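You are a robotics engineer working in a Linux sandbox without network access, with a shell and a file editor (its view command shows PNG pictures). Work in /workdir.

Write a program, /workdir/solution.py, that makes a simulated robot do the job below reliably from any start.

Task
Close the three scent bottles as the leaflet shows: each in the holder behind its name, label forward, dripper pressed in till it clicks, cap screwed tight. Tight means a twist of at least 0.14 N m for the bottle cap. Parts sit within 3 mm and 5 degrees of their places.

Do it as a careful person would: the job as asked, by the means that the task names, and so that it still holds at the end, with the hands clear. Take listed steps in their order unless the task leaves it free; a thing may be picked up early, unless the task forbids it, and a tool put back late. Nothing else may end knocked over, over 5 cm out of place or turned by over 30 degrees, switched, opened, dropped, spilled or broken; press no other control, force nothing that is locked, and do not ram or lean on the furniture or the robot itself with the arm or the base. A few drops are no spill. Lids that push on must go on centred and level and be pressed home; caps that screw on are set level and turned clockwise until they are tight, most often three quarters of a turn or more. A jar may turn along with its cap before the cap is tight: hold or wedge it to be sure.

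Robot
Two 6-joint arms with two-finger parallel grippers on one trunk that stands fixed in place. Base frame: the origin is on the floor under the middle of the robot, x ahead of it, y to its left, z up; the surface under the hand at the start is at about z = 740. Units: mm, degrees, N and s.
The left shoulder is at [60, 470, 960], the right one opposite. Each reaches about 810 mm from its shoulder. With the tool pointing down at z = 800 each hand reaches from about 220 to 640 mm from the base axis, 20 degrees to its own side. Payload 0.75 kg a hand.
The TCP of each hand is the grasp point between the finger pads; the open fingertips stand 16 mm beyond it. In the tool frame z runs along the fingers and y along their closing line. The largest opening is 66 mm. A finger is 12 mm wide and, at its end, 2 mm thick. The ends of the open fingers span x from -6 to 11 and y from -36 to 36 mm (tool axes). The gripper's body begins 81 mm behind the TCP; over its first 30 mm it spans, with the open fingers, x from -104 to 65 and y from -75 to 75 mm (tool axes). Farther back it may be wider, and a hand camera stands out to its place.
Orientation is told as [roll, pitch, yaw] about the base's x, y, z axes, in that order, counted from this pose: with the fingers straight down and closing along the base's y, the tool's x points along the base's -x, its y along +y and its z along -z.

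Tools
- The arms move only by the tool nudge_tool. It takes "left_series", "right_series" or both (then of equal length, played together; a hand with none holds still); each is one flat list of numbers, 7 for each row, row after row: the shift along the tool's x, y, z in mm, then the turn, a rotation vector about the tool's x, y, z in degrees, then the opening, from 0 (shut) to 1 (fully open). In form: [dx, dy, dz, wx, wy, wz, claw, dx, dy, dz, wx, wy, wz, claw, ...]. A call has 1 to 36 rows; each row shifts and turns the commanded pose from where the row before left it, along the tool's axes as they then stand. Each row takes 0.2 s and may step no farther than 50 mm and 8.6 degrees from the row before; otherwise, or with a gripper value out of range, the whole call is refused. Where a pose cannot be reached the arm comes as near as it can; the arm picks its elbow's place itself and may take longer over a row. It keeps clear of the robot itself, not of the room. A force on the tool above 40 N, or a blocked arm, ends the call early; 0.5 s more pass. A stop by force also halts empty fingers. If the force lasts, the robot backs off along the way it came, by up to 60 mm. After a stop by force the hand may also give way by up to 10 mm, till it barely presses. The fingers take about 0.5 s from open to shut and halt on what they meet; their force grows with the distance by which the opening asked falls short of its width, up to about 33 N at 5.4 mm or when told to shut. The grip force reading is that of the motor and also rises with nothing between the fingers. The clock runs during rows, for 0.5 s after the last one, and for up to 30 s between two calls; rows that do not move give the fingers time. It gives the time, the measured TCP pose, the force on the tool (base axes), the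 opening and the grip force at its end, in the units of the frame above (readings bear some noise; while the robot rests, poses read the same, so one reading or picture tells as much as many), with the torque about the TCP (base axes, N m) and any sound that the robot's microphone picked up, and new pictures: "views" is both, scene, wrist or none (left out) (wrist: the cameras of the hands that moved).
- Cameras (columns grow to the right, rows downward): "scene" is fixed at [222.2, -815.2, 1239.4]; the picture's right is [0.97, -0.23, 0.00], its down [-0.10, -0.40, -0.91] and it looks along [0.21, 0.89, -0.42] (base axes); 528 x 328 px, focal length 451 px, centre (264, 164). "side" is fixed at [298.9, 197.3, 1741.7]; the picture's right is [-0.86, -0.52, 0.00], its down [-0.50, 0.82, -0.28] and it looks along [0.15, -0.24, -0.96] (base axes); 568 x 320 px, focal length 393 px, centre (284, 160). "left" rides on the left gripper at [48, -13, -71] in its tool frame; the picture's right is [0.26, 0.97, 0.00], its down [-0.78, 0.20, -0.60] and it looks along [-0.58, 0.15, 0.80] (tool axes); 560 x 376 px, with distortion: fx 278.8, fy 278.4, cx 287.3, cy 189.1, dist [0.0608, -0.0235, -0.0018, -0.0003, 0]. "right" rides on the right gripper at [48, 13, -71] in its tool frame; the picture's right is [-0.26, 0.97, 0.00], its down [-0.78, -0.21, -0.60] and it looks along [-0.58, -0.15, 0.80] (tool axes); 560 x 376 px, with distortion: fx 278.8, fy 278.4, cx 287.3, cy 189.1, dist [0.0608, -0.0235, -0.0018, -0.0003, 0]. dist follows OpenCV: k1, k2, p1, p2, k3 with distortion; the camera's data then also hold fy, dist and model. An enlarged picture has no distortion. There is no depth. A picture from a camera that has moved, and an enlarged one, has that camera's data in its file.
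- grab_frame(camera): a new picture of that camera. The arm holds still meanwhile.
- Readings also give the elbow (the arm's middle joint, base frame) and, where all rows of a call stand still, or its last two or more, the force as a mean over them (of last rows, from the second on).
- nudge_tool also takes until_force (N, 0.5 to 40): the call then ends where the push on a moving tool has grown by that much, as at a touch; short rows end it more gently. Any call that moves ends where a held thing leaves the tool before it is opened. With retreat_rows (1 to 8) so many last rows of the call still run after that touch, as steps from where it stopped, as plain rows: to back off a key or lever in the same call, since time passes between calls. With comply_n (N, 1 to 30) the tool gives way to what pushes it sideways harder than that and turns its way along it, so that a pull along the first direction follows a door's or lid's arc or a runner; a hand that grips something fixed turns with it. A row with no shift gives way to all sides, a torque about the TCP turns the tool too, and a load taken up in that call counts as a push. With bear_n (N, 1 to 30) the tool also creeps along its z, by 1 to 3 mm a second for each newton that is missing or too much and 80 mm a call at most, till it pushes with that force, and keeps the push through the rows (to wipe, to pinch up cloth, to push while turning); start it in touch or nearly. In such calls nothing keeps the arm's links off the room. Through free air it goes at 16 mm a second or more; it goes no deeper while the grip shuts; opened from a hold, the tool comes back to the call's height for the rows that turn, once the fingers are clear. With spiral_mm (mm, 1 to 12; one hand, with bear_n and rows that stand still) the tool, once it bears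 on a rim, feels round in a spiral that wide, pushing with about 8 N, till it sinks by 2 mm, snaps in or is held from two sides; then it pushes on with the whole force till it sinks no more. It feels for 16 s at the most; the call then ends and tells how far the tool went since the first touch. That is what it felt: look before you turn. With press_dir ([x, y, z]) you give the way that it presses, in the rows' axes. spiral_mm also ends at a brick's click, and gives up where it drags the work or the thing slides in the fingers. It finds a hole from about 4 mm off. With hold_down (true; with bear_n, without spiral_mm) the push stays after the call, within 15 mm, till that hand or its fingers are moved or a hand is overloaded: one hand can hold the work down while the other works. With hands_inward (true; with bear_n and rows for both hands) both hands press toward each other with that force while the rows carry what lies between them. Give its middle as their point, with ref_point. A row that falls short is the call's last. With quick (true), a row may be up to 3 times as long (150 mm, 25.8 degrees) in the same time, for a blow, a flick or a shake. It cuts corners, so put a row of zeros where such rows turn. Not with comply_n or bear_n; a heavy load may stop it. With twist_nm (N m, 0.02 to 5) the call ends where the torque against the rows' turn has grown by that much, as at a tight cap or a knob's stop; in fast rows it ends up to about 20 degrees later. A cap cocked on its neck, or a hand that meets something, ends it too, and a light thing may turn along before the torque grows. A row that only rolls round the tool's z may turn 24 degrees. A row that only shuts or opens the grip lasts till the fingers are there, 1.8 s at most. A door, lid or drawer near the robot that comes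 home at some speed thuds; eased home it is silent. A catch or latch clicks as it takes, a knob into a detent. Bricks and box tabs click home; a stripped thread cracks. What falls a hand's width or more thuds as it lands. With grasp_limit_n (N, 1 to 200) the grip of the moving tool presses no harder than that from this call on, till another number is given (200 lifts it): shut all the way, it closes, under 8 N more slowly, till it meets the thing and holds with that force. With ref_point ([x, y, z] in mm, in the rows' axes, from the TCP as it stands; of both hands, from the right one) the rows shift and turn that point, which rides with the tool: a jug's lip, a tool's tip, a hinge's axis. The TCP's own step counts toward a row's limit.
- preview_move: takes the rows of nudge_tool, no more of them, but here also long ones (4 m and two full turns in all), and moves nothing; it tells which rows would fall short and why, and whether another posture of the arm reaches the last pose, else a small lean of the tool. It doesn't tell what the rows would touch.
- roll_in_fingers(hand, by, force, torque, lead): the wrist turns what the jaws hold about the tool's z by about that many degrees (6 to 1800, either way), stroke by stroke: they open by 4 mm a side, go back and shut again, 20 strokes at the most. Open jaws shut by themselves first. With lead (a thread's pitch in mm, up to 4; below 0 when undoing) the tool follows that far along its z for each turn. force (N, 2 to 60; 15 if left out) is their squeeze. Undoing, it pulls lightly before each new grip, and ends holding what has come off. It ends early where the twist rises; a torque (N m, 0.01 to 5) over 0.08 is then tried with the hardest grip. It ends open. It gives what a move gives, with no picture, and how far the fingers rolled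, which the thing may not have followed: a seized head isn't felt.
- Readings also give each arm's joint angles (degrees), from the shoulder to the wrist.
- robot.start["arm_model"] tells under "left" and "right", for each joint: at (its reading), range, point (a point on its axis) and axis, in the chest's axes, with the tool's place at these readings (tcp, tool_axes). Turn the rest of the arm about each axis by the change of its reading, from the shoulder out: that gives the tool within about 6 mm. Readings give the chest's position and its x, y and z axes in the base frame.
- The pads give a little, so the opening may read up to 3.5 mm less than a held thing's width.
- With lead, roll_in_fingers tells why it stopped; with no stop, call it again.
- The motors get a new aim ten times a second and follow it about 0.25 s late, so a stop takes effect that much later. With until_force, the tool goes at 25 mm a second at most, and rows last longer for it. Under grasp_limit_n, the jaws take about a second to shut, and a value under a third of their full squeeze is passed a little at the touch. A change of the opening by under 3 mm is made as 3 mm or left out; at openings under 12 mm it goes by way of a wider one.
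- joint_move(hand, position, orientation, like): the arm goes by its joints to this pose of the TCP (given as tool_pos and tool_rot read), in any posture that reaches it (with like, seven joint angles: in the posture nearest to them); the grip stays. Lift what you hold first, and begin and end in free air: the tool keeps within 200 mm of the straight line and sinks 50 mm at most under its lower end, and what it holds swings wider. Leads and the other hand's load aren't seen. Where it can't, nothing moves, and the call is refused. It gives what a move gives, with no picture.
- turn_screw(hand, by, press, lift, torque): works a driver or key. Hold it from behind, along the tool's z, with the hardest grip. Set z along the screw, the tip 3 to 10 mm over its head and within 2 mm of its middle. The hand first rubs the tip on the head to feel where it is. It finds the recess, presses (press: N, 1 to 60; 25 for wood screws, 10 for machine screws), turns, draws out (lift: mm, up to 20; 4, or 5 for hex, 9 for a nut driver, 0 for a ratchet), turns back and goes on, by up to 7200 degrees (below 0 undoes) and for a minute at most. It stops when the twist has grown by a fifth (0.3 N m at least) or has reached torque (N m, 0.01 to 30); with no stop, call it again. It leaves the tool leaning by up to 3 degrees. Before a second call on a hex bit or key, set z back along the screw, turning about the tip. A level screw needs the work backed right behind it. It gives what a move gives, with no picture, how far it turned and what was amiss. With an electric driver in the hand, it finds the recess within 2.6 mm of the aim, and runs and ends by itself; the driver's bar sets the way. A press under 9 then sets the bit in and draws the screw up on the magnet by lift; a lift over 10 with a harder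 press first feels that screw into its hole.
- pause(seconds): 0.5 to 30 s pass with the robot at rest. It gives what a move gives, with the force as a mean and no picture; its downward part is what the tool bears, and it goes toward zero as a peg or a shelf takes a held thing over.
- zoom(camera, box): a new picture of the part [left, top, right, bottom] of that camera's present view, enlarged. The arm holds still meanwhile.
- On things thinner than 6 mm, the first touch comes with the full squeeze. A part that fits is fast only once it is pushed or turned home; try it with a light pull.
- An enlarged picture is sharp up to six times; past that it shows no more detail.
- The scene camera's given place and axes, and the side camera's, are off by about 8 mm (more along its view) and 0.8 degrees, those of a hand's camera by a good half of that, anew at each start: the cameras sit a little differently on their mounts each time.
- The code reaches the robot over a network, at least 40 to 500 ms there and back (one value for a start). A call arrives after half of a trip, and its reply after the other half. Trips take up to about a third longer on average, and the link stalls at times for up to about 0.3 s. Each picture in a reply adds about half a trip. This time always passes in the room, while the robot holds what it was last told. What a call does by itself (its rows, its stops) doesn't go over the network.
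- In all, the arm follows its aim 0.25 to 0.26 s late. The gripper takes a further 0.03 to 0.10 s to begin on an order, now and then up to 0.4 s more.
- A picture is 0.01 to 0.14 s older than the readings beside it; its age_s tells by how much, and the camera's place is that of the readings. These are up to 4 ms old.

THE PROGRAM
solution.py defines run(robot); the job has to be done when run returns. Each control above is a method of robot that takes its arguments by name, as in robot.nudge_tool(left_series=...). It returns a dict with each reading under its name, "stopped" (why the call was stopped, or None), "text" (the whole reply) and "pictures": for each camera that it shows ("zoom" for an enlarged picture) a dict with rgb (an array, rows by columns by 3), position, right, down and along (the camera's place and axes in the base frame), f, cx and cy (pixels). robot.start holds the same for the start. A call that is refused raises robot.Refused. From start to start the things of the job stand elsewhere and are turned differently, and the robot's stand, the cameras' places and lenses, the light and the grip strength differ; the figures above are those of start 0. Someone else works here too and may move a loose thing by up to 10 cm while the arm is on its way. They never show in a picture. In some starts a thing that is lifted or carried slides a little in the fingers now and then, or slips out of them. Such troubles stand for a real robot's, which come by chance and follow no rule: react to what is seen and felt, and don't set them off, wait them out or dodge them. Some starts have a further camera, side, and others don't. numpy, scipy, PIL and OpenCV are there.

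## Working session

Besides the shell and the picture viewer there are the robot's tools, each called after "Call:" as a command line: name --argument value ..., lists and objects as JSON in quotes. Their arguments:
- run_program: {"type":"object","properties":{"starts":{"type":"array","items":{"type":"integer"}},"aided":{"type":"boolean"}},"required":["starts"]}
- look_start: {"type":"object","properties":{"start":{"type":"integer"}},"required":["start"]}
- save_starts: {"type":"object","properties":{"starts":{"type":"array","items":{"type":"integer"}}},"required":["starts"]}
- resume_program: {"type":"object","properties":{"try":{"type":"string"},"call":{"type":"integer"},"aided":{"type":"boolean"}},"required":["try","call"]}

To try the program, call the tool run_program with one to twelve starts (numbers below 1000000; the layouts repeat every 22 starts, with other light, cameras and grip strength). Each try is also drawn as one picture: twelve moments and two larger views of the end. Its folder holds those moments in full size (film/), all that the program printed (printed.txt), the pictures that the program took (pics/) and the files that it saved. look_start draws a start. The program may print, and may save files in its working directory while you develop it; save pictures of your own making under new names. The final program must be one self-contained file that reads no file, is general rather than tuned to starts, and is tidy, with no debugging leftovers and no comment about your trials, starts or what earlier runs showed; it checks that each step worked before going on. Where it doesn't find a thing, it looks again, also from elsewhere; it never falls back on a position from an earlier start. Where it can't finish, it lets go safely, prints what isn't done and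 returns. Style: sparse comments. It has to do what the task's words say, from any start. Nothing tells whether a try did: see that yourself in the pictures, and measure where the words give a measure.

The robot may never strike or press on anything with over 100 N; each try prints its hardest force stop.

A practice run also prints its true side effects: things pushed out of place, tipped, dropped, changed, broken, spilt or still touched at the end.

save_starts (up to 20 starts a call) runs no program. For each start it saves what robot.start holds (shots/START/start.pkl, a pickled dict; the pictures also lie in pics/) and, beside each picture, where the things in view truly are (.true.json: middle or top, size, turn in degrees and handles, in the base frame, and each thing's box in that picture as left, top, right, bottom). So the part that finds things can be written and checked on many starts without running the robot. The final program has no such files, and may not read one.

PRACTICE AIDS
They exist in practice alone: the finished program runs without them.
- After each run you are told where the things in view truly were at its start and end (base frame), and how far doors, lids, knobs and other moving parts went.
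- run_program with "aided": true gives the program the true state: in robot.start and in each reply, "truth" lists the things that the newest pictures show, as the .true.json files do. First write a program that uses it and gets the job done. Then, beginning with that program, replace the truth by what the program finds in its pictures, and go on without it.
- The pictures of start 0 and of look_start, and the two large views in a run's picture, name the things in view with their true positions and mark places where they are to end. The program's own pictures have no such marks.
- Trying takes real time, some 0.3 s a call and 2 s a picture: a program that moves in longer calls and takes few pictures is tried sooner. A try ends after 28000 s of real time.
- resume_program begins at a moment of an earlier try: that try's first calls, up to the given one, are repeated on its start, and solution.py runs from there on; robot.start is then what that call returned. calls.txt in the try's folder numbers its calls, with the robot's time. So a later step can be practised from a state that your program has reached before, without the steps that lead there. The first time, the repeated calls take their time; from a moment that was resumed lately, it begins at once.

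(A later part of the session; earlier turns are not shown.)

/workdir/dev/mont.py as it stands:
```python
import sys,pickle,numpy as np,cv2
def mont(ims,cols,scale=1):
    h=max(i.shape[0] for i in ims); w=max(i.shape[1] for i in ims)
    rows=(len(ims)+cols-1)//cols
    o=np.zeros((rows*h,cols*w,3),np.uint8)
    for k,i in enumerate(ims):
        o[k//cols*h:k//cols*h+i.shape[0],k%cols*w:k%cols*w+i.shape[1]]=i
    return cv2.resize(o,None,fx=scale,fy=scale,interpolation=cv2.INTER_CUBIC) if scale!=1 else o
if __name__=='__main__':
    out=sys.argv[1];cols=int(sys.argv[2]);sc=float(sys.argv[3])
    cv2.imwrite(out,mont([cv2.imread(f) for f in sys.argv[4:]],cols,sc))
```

```bash
cd /workdir && P=runs/004_start0/pics; python3 dev/mont.py /tmp/m.png 3 1 $P/375_zoom.png $P/381_zoom.png $P/386_zoom.png $P/392_zoom.png $P/395_zoom.png $P/398_zoom.png $P/400_zoom.png $P/374_left.png $P/391_right.png; cat runs/004_start0/calls.txt | tail -32 | cut -c1-200
```

```text
329 293.5 s nudge_tool
330 294.4 s nudge_tool
331 295.7 s nudge_tool
332 297.0 s nudge_tool
333 298.8 s nudge_tool
334 300.0 s nudge_tool
335 300.1 s grab_frame
336 300.4 s zoom
337 301.5 s nudge_tool
338 304.1 s nudge_tool
339 306.0 s nudge_tool
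340 307.9 s nudge_tool
341 308.0 s grab_frame
342 308.3 s zoom
343 310.2 s nudge_tool
344 312.5 s nudge_tool
345 314.1 s nudge_tool
346 314.2 s grab_frame
347 314.5 s zoom
348 316.0 s nudge_tool
349 318.6 s nudge_tool
350 320.3 s nudge_tool
351 320.4 s grab_frame
352 320.6 s zoom
353 322.6 s nudge_tool
354 322.7 s grab_frame
355 323.0 s zoom
356 324.9 s nudge_tool
357 325.1 s grab_frame
358 325.3 s zoom
359 329.0 s nudge_tool
360 329.2 s zoom
```

View /tmp/m.png

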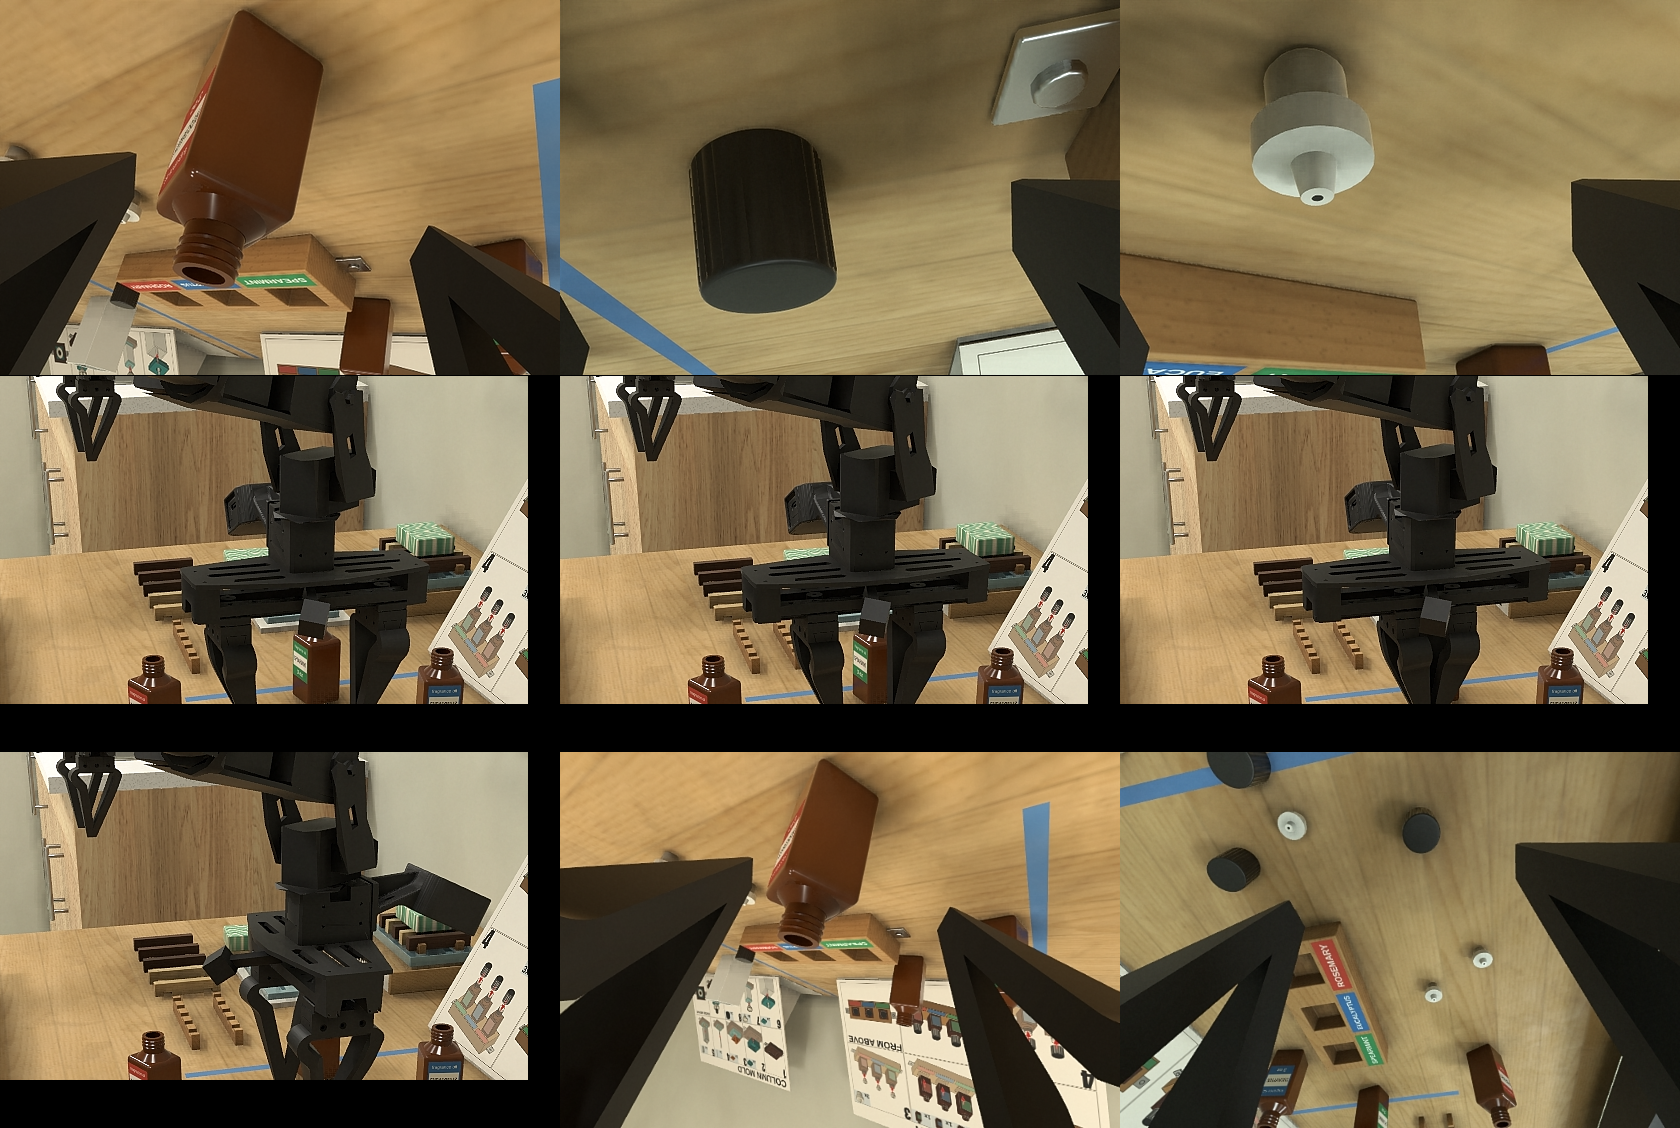

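```bash
cd /workdir && ls runs/004_start0 runs/005_start0; cat runs/004_start0/solution.py 2>/dev/null | tail -70; head -c 2500 runs/004_start0/printed.txt
```

```text
runs/004_start0:
calls.txt
film
film.png
log.pkl
pics
printed.txt
solution.py

runs/005_start0:
calls.txt
film
film.png
log.pkl
pics
printed.txt
solution.py
        p=R@s.p0+t;R=R@s.R0
        if jac:
            X=np.array(X);return p,R,np.vstack([np.cross(X,p-np.array(P)).T,X.T])
        return p,R
    def ik(s,p,R,q):
        q=np.array(q,float)
        for _ in range(30):
            a,B,J=s.fk(q,True);e=np.r_[p-a,Rot.from_matrix(R@B.T).as_rotvec()]
            d=np.linalg.solve(J,e);q+=np.degrees(d)*min(1,.3/np.abs(d).max())
            if np.abs(d).max()<1e-7:break
        return q
import numpy as np, pickle, cv2
from scipy.spatial.transform import Rotation as Rot
R0=np.diag([-1.,1,-1])
def ori(psi,th): return Rot.from_euler('yz',[-th,psi],degrees=True).as_matrix()@R0
def rd(r,h): return np.array(r[h+'_tool_pos'],float),Rot.from_euler('xyz',r[h+'_tool_rot'],degrees=True).as_matrix()@R0
LOG=[]
class A:
    def __init__(s,robot,h):
        s.robot=robot;s.h=h;s.p,s.R=rd(robot.start,h);s.claw=1.0;s.r=robot.start
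    def go(s,p,R=None,claw=None,v=30,w=6,hold=0,**kw):
        p=np.array(p,float);R=s.R if R is None else R
        if claw is not None: s.claw=claw
        rv=Rot.from_matrix(s.R.T@R).as_rotvec()
        n=int(max(1,np.ceil(np.linalg.norm(p-s.p)/v),np.ceil(np.degrees(np.linalg.norm(rv))/w)))
        rows=[];Rk=s.R
        for k in range(n):
            rows.append([*(Rk.T@(p-s.p)/n),*np.degrees(rv/n),s.claw]);Rk=Rk@Rot.from_rotvec(rv/n).as_matrix()
        rows+=[[0]*6+[s.claw]]*hold
        for i in range(0,len(rows),36):
            s.r=s.robot.nudge_tool(**{s.h+'_series':[float(x) for r in rows[i:i+36] for x in r]},**kw)
        s.p,s.R=p,R
        mp,mR=rd(s.r,s.h)
        print(s.h,'t',s.r['time_s'],'cmd',p.round(1),'err',(mp-p).round(1),np.degrees(Rot.from_matrix(mR@R.T).as_rotvec()).round(1),'F',s.r[s.h+'_wrist_force'],s.r[s.h+'_wrist_torque'],'op',s.r[s.h+'_opening'],s.r[s.h+'_finger_force'],s.r['stopped'] or '')
        return s.r
    def snap(s,tag='',box=None):
        r=s.robot.grab_frame(camera=s.h) if box is None else s.robot.zoom(camera=s.h,box=box)
        pic=list(r['pictures'].values())[0]
        LOG.append(dict(tag=tag,h=s.h,cmd=(s.p,s.R),r={k:v for k,v in s.r.items() if k!='pictures'},pic=pic,truth=r.get('truth')))
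        return r
def run(robot):
    np.set_printoptions(precision=2,suppress=True,linewidth=200)
    L,Rr=A(robot,'left'),A(robot,'right')
    Rr.go([330,-380,1000],ori(0,0))
    D=[]
    for a,h,pose in ((L,'left',([520,40,900],ori(-43,30))),(L,'left',([380,200,900],ori(-43,10)))):
        k=Kin(robot.start,h)
        a.go(*pose); q0=k.ik(*pose,k.at)
        for j in range(6):
            for d in [1,2,3,4,4.25,4.5,4.5,4,3.5,3,2.5,2,1.5,1,0.5,0,-1,-2,-1.5,-1,-0.5,0,0.5,1,1.5,2,0]:
                q=q0.copy();q[j]+=d
                r=a.go(*k.fk(q))
                m=k.ik(*rd(r,h),q)
                D.append((h,j,q,m,r[h+'_wrist_force'],r[h+'_wrist_torque']))
    r=robot.joint_move(hand='left',position=[380,200,950],orientation=[0,0,-40]); print('JM',r['text'])
    L.p,L.R=np.array([380.,200,950]),ori(-40,0)
    L.go([380,200,950]);L.go([380,200,950]);L.go([450,150,950]);L.go([380,200,950])
    # close-ups
    L.go([300,190,900],ori(-50,30)); L.go([315,170,850],ori(-50,35)); L.snap('bottle'); L.snap('bottle',[100,0,480,255])
    L.go([300,190,900],ori(-50,30)); L.go([330,380,1000],ori(0,0))
    Rr.go([400,-250,900],ori(0,30)); Rr.go([505,-212,790],ori(0,40)); Rr.snap('cap'); Rr.snap('cap',[170,0,450,188])
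    Rr.go([400,-230,900],ori(0,30))
    Rr.go([380,-50,850],ori(45,35)); Rr.go([385,-46,785],ori(45,40)); Rr.snap('drip'); Rr.snap('drip',[170,0,450,188])
    Rr.go([380,-50,850],ori(45,35))
    Rr.go([400,-230,950],ori(90,0))
    for c in (1,0.5,0):
        Rr.go(Rr.p,claw=c,hold=4); Rr.snap('fingers')
        z=robot.zoom(camera='scene',box=[200,30,340,170])
    Rr.go([400,-230,950],ori(0,0),claw=1);z=robot.zoom(camera='scene',box=[200,30,340,170])
    pickle.dump((LOG,D),open('log.pkl','wb'))
right t 2.2 cmd [ 330. -380. 1000.] err [ 0.7  1.4 -1.5] [-0.   0.9  0.1] F [9.2, 2.6, 3.3] [-0.14, 0.26, 0.02] op 66.0 0.1 
left t 4.9 cmd [520.  40. 900.] err [-4.4  1.9  3.2] [0.  0.5 0.1] F [-12.9, 10.2, -0.6] [0.19, 0.17, 0.01] op 66.0 0.1 
left t 5.8 cmd [512.4  32.  900. ] err [-0.7  2.1  3.4] [-0.2  0.3  0.3] F [-13.7, 13.8, -1.2] [-0.2, -0.2, 0.02] op 66.0 0.1 
left t 6.6 cmd [504.7  24.2 900. ] err [-0.   1.7  3.3] [-0.   0.3  0.3] F [-13.0, 13.0, -1.7] [-0.16, -0.12, -0.06] op 66.0 0.0 
left t 7.5 cmd [496.9  16.5 900. ] err [0.9 1.7 3.6] [-0.4  0.4  0.3] F [-3.3, 4.5, 1.5] [-0.02, 0.0, 0.02] op 66.0 0.0 
left t 8.3 cmd [488.9   9.  900. ] err [0.7 1.5 3.2] [-0.2  0.3  0.2] F [2.5, -3.3, 3.1] [0.16, 0.24, -0.01] op 66.0 0.0 
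left t 9.2 cmd [486.9   7.1 900. ] err [0.8 1.3 3. ] [-0.2  0.3  0.1] F [-3.4, 3.3, 1.6] [-0.03, 0.06, 0.02] op 66.0 0.1 
left t 10.1 cmd [484.8   5.2 900. ] err [0.9 1.5 2.9] [-0.1  0.1  0.1] F [-2.3, 4.1, 0.6] [0.0, 0.03, 0.05] op 66.0 0.1 
left t 10.9 cmd [484.8   5.2 900. ] err [0.9 1.5 2.8] [-0.1  0.1  0.1] F [-1.4, 3.8, 1.9] [-0.02, 0.04, 0.0] op 66.0 0.0 
left t 11.8 cmd [488.9   9.  900. ] err [-1.9 -1.1  3. ] [-0.1  0.1 -0.3] F [-9.4, 8.4, -0.7] [-0.07, -0.13, 0.05] op 66.0 0.0 
left t 12.7 cmd [492.9  12.7 900. ] err [-1.3 -1.4  3.1] [-0.4  0.1 -0.3] F [-0.2, -0.2, 1.5] [-0.02, 0.04, -0.02] op 66.0 0.0 
left t 13.6 cmd [496.9  16.5 900. ] err [-1.7 -1.5  2.8] [-0.3 -0.  -0.4] F [-0.6, 1.1, 1.9] [0.03, 0.08, -0.01] op 66.0 0.1 
left t 14.4 cmd [500.8  20.3 900. ] err [-1.4 -1.4  2.7] [-0.1 -0.  -0.4] F [1.1, -1.3, 1.5] [0.11, 0.08, 0.03] op 66.0 0.2 
left t 15.3 cmd [504.7  24.2 900. ] err [-1.9 -1.8  1.9] [-0.4 -0.  -0.4] F [5.7, -6.0, 2.8] [0.12, 0.19, 0.0] op 66.0 0.0 
left t 16.1 cmd [508.6  28.1 900. ] err [-3.2 -1.1  1. ] [ 0.   0.4 -0.2] F [-7.5, 7.0, -0.9] [-0.24, -0.13, 0.0] op 66.0 0.1 
left t 17.0 cmd [512.4  32.  900. ] err [-1.8 -1.5  1.4] [-0.3  0.1 -0.3] F [3.3, -3.2, 2.9] [0.25, 0.19, 0.01] op 66.0 0.0 
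left t 17.9 cmd [516.2  36.  900. ] err [-2.2 -1.9  1.4] [-0.3  0.  -0.3] F [-0.4, -0.6, 1.9] [-0.19, -0.18, 0.0] op 66.0 0.1 
left t 18.7 cmd [520.  40. 900.] err [-2.1 -1.5  1.3] [-0.3  0.1 -0.4] F [-1.2, -0.1, 1.3] [-0.06, -0.05, 0.01] op 66.0 0.0 
left t 19.6 cmd [527.4  48.1 900. ] err [-1.4 -0.9  1.2] [-0.2  0.  -0.3] F [-6.9, 6.1, 0.6] [-0.16, -0.22, 0.01] op 66.0 0.1 
left t 20.5 cmd [534.7  56.3 900. ] err [-2.5 -1.1  0.9] [-0.1  0.1 -0.5] F [-9.0, 8.7, -1.5] [-0.21, -0.19, 0.04] op 66.0 0.0 
```

```bash
cd /workdir && python3 -c "
import pickle,numpy as np
np.set_printoptions(precision=2,suppress=True,linewidth=200)
LOG,D=pickle.load(open('runs/004_start0/log.pkl','rb'))
q0=D[26][2]
for i,(h,j,q,m,F,T) in enumerate(D[:162]):
    if j in (1,2,4): print(j,round(q[j]-q0[j],2),'lag',q-m,'dm',m-D[i-1][3])
"
```

```text
1 1.0 lag [-0.05  0.72 -0.04 -0.32 -0.28  0.09] dm [ 0.02  0.35  0.09 -0.22 -0.14  0.25]
1 2.0 lag [-0.03  0.46 -0.03 -0.41 -0.23  0.08] dm [-0.02  1.26 -0.01  0.09 -0.06  0.01]
1 3.0 lag [-0.04  0.46  0.09 -0.41 -0.35  0.07] dm [ 0.01  0.99 -0.12  0.    0.12  0.01]
1 4.0 lag [-0.03  0.46  0.01 -0.34 -0.27  0.12] dm [-0.01  1.    0.08 -0.06 -0.08 -0.05]
1 4.25 lag [-0.02  0.42  0.06 -0.35 -0.23  0.14] dm [-0.02  0.29 -0.05  0.01 -0.04 -0.02]
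1 4.5 lag [-0.01  0.35  0.06 -0.58 -0.2   0.22] dm [-0.01  0.32  0.    0.23 -0.03 -0.07]
1 4.5 lag [-0.01  0.32  0.12 -0.58 -0.24  0.21] dm [ 0.    0.02 -0.07 -0.    0.04  0.  ]
1 4.0 lag [-0.03 -0.21  0.24 -0.5  -0.42  0.05] dm [ 0.02  0.03 -0.12 -0.08  0.18  0.17]
1 3.5 lag [-0.02 -0.7   0.2  -0.65 -0.39  0.17] dm [-0.01 -0.01  0.04  0.15 -0.03 -0.12]
1 3.0 lag [-0.01 -1.16  0.1  -0.58 -0.04  0.21] dm [-0.01 -0.05  0.1  -0.07 -0.35 -0.05]
1 2.5 lag [ 0.   -1.67  0.19 -0.73 -0.42  0.33] dm [-0.02  0.01 -0.09  0.15  0.38 -0.12]
1 2.0 lag [-0.01 -2.12  0.15 -0.5  -0.43  0.25] dm [ 0.01 -0.04  0.04 -0.23  0.    0.08]
1 1.5 lag [-0.03 -2.23  0.32 -0.35 -0.4   0.12] dm [ 0.02 -0.4  -0.17 -0.15 -0.03  0.13]
1 1.0 lag [-0.03 -2.38  0.29 -0.34 -0.31  0.12] dm [ 0.   -0.35  0.03 -0.   -0.09  0.  ]
1 0.5 lag [-0.04 -2.24  0.3  -0.33 -0.35  0.1 ] dm [ 0.01 -0.64 -0.   -0.01  0.04  0.02]
1 0.0 lag [-0.02 -2.1   0.21 -0.35 -0.21  0.14] dm [-0.03 -0.64  0.09  0.01 -0.14 -0.03]
1 -1.0 lag [-0.04 -2.42  0.22 -0.33 -0.3   0.11] dm [ 0.02 -0.68 -0.01 -0.02  0.1   0.03]
1 -2.0 lag [-0.02 -2.17  0.28 -0.55 -0.4   0.2 ] dm [-0.02 -1.25 -0.06  0.22  0.1  -0.08]
1 -1.5 lag [-0.02 -1.5   0.02 -0.62 -0.13  0.16] dm [ 0.   -0.18  0.25  0.07 -0.28  0.04]
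1 -1.0 lag [-0.01 -1.08 -0.06 -0.56 -0.17  0.21] dm [-0.01  0.08  0.08 -0.06  0.04 -0.06]
1 -0.5 lag [-0.01 -0.52 -0.35 -0.56  0.17  0.21] dm [ 0.01 -0.06  0.3  -0.   -0.34  0.01]
1 0.0 lag [-0.01 -0.   -0.4  -0.35  0.11  0.15] dm [-0.01 -0.02  0.05 -0.21  0.06  0.06]
1 0.5 lag [-0.01  0.44 -0.25 -0.27 -0.19  0.18] dm [ 0.    0.06 -0.16 -0.07  0.3  -0.03]
1 1.0 lag [ 0.02  0.8  -0.28 -0.44 -0.12  0.32] dm [-0.03  0.14  0.03  0.16 -0.07 -0.14]
1 1.5 lag [-0.03  0.66 -0.27 -0.41 -0.2   0.09] dm [ 0.05  0.63 -0.01 -0.03  0.07  0.24]
1 2.0 lag [ 0.01  0.58 -0.18 -0.65 -0.2   0.2 ] dm [-0.04  0.59 -0.09  0.24  0.01 -0.11]
1 0.0 lag [-0.01 -1.55 -0.14 -0.49 -0.32  0.25] dm [ 0.02  0.13 -0.04 -0.16  0.12 -0.05]
2 1.0 lag [ 0.01 -1.53  0.88 -0.5  -0.35  0.27] dm [-0.02 -0.01 -0.02  0.01  0.03 -0.02]
2 2.0 lag [ 0.01 -1.59  0.74 -0.59 -0.15  0.24] dm [-0.    0.05  1.14  0.08 -0.19  0.03]
2 3.0 lag [ 0.01 -1.53  1.29 -0.72 -0.66  0.33] dm [ 0.   -0.06  0.45  0.14  0.51 -0.09]
2 4.0 lag [-0.   -1.47  0.94 -0.5  -0.56  0.25] dm [ 0.01 -0.06  1.36 -0.22 -0.1   0.08]
2 4.25 lag [-0.   -1.49  0.65 -0.45 -0.41  0.13] dm [-0.    0.02  0.54 -0.05 -0.16  0.13]
2 4.5 lag [ 0.02 -1.44  0.61 -0.38 -0.27  0.19] dm [-0.02 -0.05  0.29 -0.07 -0.14 -0.06]
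2 4.5 lag [ 0.03 -1.39  0.45 -0.44 -0.17  0.33] dm [-0.01 -0.05  0.16  0.06 -0.1  -0.14]
2 4.0 lag [ 0.03 -1.38 -0.04 -0.44 -0.18  0.33] dm [ 0.   -0.01 -0.01 -0.    0.01  0.  ]
2 3.5 lag [-0.   -1.37 -0.09 -0.59 -0.15  0.23] dm [ 0.03 -0.01 -0.46  0.15 -0.03  0.1 ]
2 3.0 lag [-0.01 -1.33 -0.53 -0.36 -0.35  0.15] dm [ 0.01 -0.04 -0.06 -0.23  0.2   0.08]
2 2.5 lag [ 0.03 -1.29 -0.13 -0.74 -0.49  0.36] dm [-0.04 -0.04 -0.9   0.38  0.14 -0.22]
2 2.0 lag [ 0.06 -1.3  -0.06 -0.68 -0.44  0.43] dm [-0.03  0.02 -0.57 -0.06 -0.04 -0.07]
2 1.5 lag [ 0.07 -1.31  0.02 -0.6  -0.51  0.48] dm [-0.01  0.   -0.57 -0.07  0.07 -0.04]
2 1.0 lag [ 0.08 -1.29 -0.09 -0.4  -0.42  0.43] dm [-0.01 -0.02 -0.39 -0.21 -0.09  0.05]
2 0.5 lag [ 0.05 -1.24 -0.5  -0.67 -0.06  0.43] dm [ 0.03 -0.05 -0.08  0.28 -0.37  0.  ]
2 0.0 lag [ 0.03 -1.22 -0.4  -0.44 -0.18  0.33] dm [ 0.02 -0.02 -0.6  -0.23  0.12  0.09]
2 -1.0 lag [ 0.06 -1.25 -0.31 -0.61 -0.24  0.48] dm [-0.04  0.03 -1.09  0.16  0.06 -0.15]
2 -2.0 lag [ 0.04 -1.23 -0.34 -0.66 -0.23  0.41] dm [ 0.02 -0.02 -0.97  0.06 -0.01  0.06]
2 -1.5 lag [ 0.07 -1.23  0.29 -0.68 -0.36  0.45] dm [-0.03 -0.01 -0.13  0.02  0.13 -0.04]
2 -1.0 lag [ 0.08 -1.23  0.72 -0.69 -0.19  0.47] dm [-0.01  0.    0.07  0.01 -0.17 -0.01]
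2 -0.5 lag [ 0.08 -1.14  0.37 -0.48 -0.03  0.41] dm [-0.   -0.09  0.84 -0.21 -0.15  0.06]
2 0.0 lag [ 0.05 -1.19  0.22 -0.46 -0.13  0.36] dm [ 0.03  0.04  0.66 -0.02  0.1   0.05]
2 0.5 lag [ 0.1  -1.14  0.49 -0.7  -0.35  0.5 ] dm [-0.06 -0.04  0.23  0.25  0.22 -0.13]
2 1.0 lag [ 0.06 -1.13  0.78 -0.75 -0.34  0.4 ] dm [ 0.05 -0.01  0.21  0.04 -0.    0.1 ]
2 1.5 lag [ 0.11 -1.1   0.78 -0.64 -0.29  0.54] dm [-0.05 -0.04  0.49 -0.11 -0.05 -0.14]
2 2.0 lag [ 0.08 -1.15  0.34 -0.7  -0.09  0.47] dm [ 0.03  0.05  0.94  0.06 -0.2   0.07]
2 0.0 lag [ 0.11 -1.05 -0.23 -0.71 -0.22  0.51] dm [-0.03 -0.1  -1.43  0.02  0.13 -0.04]
4 1.0 lag [ 0.02 -0.82  0.17 -0.36  0.06  0.36] dm [ 0.01  0.06 -0.18 -0.37  0.62  0.  ]
4 2.0 lag [ 0.04 -0.77  0.07 -0.37  0.1   0.37] dm [-0.02 -0.06  0.1   0.01  0.96 -0.02]
4 3.0 lag [ 0.02 -0.77  0.04 -0.35  0.23  0.34] dm [ 0.02  0.    0.03 -0.02  0.87  0.03]
4 4.0 lag [ 0.03 -0.74  0.02 -0.76  0.02  0.43] dm [-0.01 -0.03  0.02  0.41  1.21 -0.09]
4 4.25 lag [ 0.04 -0.71 -0.   -0.77  0.26  0.44] dm [-0.01 -0.02  0.02  0.    0.   -0.01]
4 4.5 lag [ 0.01 -0.8   0.17 -0.33 -0.07  0.31] dm [ 0.03  0.09 -0.17 -0.44  0.58  0.13]
4 4.5 lag [ 0.02 -0.81  0.22 -0.33 -0.11  0.32] dm [-0.01  0.   -0.05  0.    0.04 -0.01]
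4 4.0 lag [ 0.03 -0.7   0.04 -0.63 -0.34  0.34] dm [-0.01 -0.11  0.18  0.29 -0.27 -0.02]
4 3.5 lag [ 0.03 -0.74  0.16 -0.55 -0.32  0.39] dm [-0.    0.04 -0.12 -0.07 -0.52 -0.05]
4 3.0 lag [ 0.02 -0.67  0.28 -0.55 -0.71  0.38] dm [ 0.   -0.07 -0.12 -0.   -0.11  0.  ]
4 2.5 lag [ 0.04 -0.71  0.38 -0.72 -0.57  0.33] dm [-0.02  0.04 -0.1   0.16 -0.64  0.05]
4 2.0 lag [ 0.06 -0.75  0.49 -0.37 -0.75  0.39] dm [-0.02  0.03 -0.11 -0.34 -0.32 -0.06]
4 1.5 lag [ 0.03 -0.77  0.54 -0.5  -0.77  0.28] dm [ 0.03  0.03 -0.05  0.13 -0.48  0.11]
4 1.0 lag [ 0.03 -0.77  0.43 -0.51 -0.26  0.29] dm [ 0.   -0.    0.11  0.   -1.01 -0.01]
4 0.5 lag [ 0.03 -0.74  0.14 -0.59 -0.3   0.26] dm [-0.   -0.04  0.29  0.08 -0.46  0.03]
4 0.0 lag [ 0.04 -0.72  0.11 -0.8  -0.6   0.33] dm [-0.01 -0.02  0.02  0.22 -0.2  -0.07]
4 -1.0 lag [ 0.05 -0.67  0.03 -0.46 -0.75  0.37] dm [-0.01 -0.04  0.09 -0.34 -0.84 -0.04]
4 -2.0 lag [ 0.04 -0.68  0.06 -0.67 -0.28  0.26] dm [ 0.02  0.   -0.04  0.21 -1.47  0.11]
4 -1.5 lag [ 0.05 -0.68  0.07 -0.76  0.21  0.43] dm [-0.02  0.   -0.    0.09  0.   -0.17]
4 -1.0 lag [ 0.06 -0.69  0.11 -0.54 -0.12  0.36] dm [-0.01  0.01 -0.05 -0.22  0.83  0.07]
4 -0.5 lag [ 0.05 -0.65  0.01 -0.54  0.43  0.35] dm [ 0.01 -0.04  0.1  -0.   -0.06  0.01]
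4 0.0 lag [ 0.07 -0.59 -0.08 -0.61  0.07  0.49] dm [-0.01 -0.06  0.1   0.07  0.86 -0.15]
4 0.5 lag [ 0.08 -0.65  0.08 -0.61 -0.44  0.49] dm [-0.01  0.06 -0.17 -0.    1.01  0.  ]
4 1.0 lag [ 0.05 -0.64  0.18 -0.52 -0.04  0.31] dm [ 0.03 -0.   -0.1  -0.09  0.1   0.18]
4 1.5 lag [ 0.02 -0.67  0.26 -0.57 -0.29  0.41] dm [ 0.02  0.03 -0.08  0.05  0.75 -0.1 ]
4 2.0 lag [ 0.03 -0.66  0.23 -0.57  0.22  0.42] dm [-0.01 -0.02  0.03  0.01 -0.01 -0.01]
4 0.0 lag [ 0.06 -0.59  0.1  -0.39 -0.6   0.41] dm [-0.03 -0.06  0.14 -0.18 -1.17  0.  ]
```

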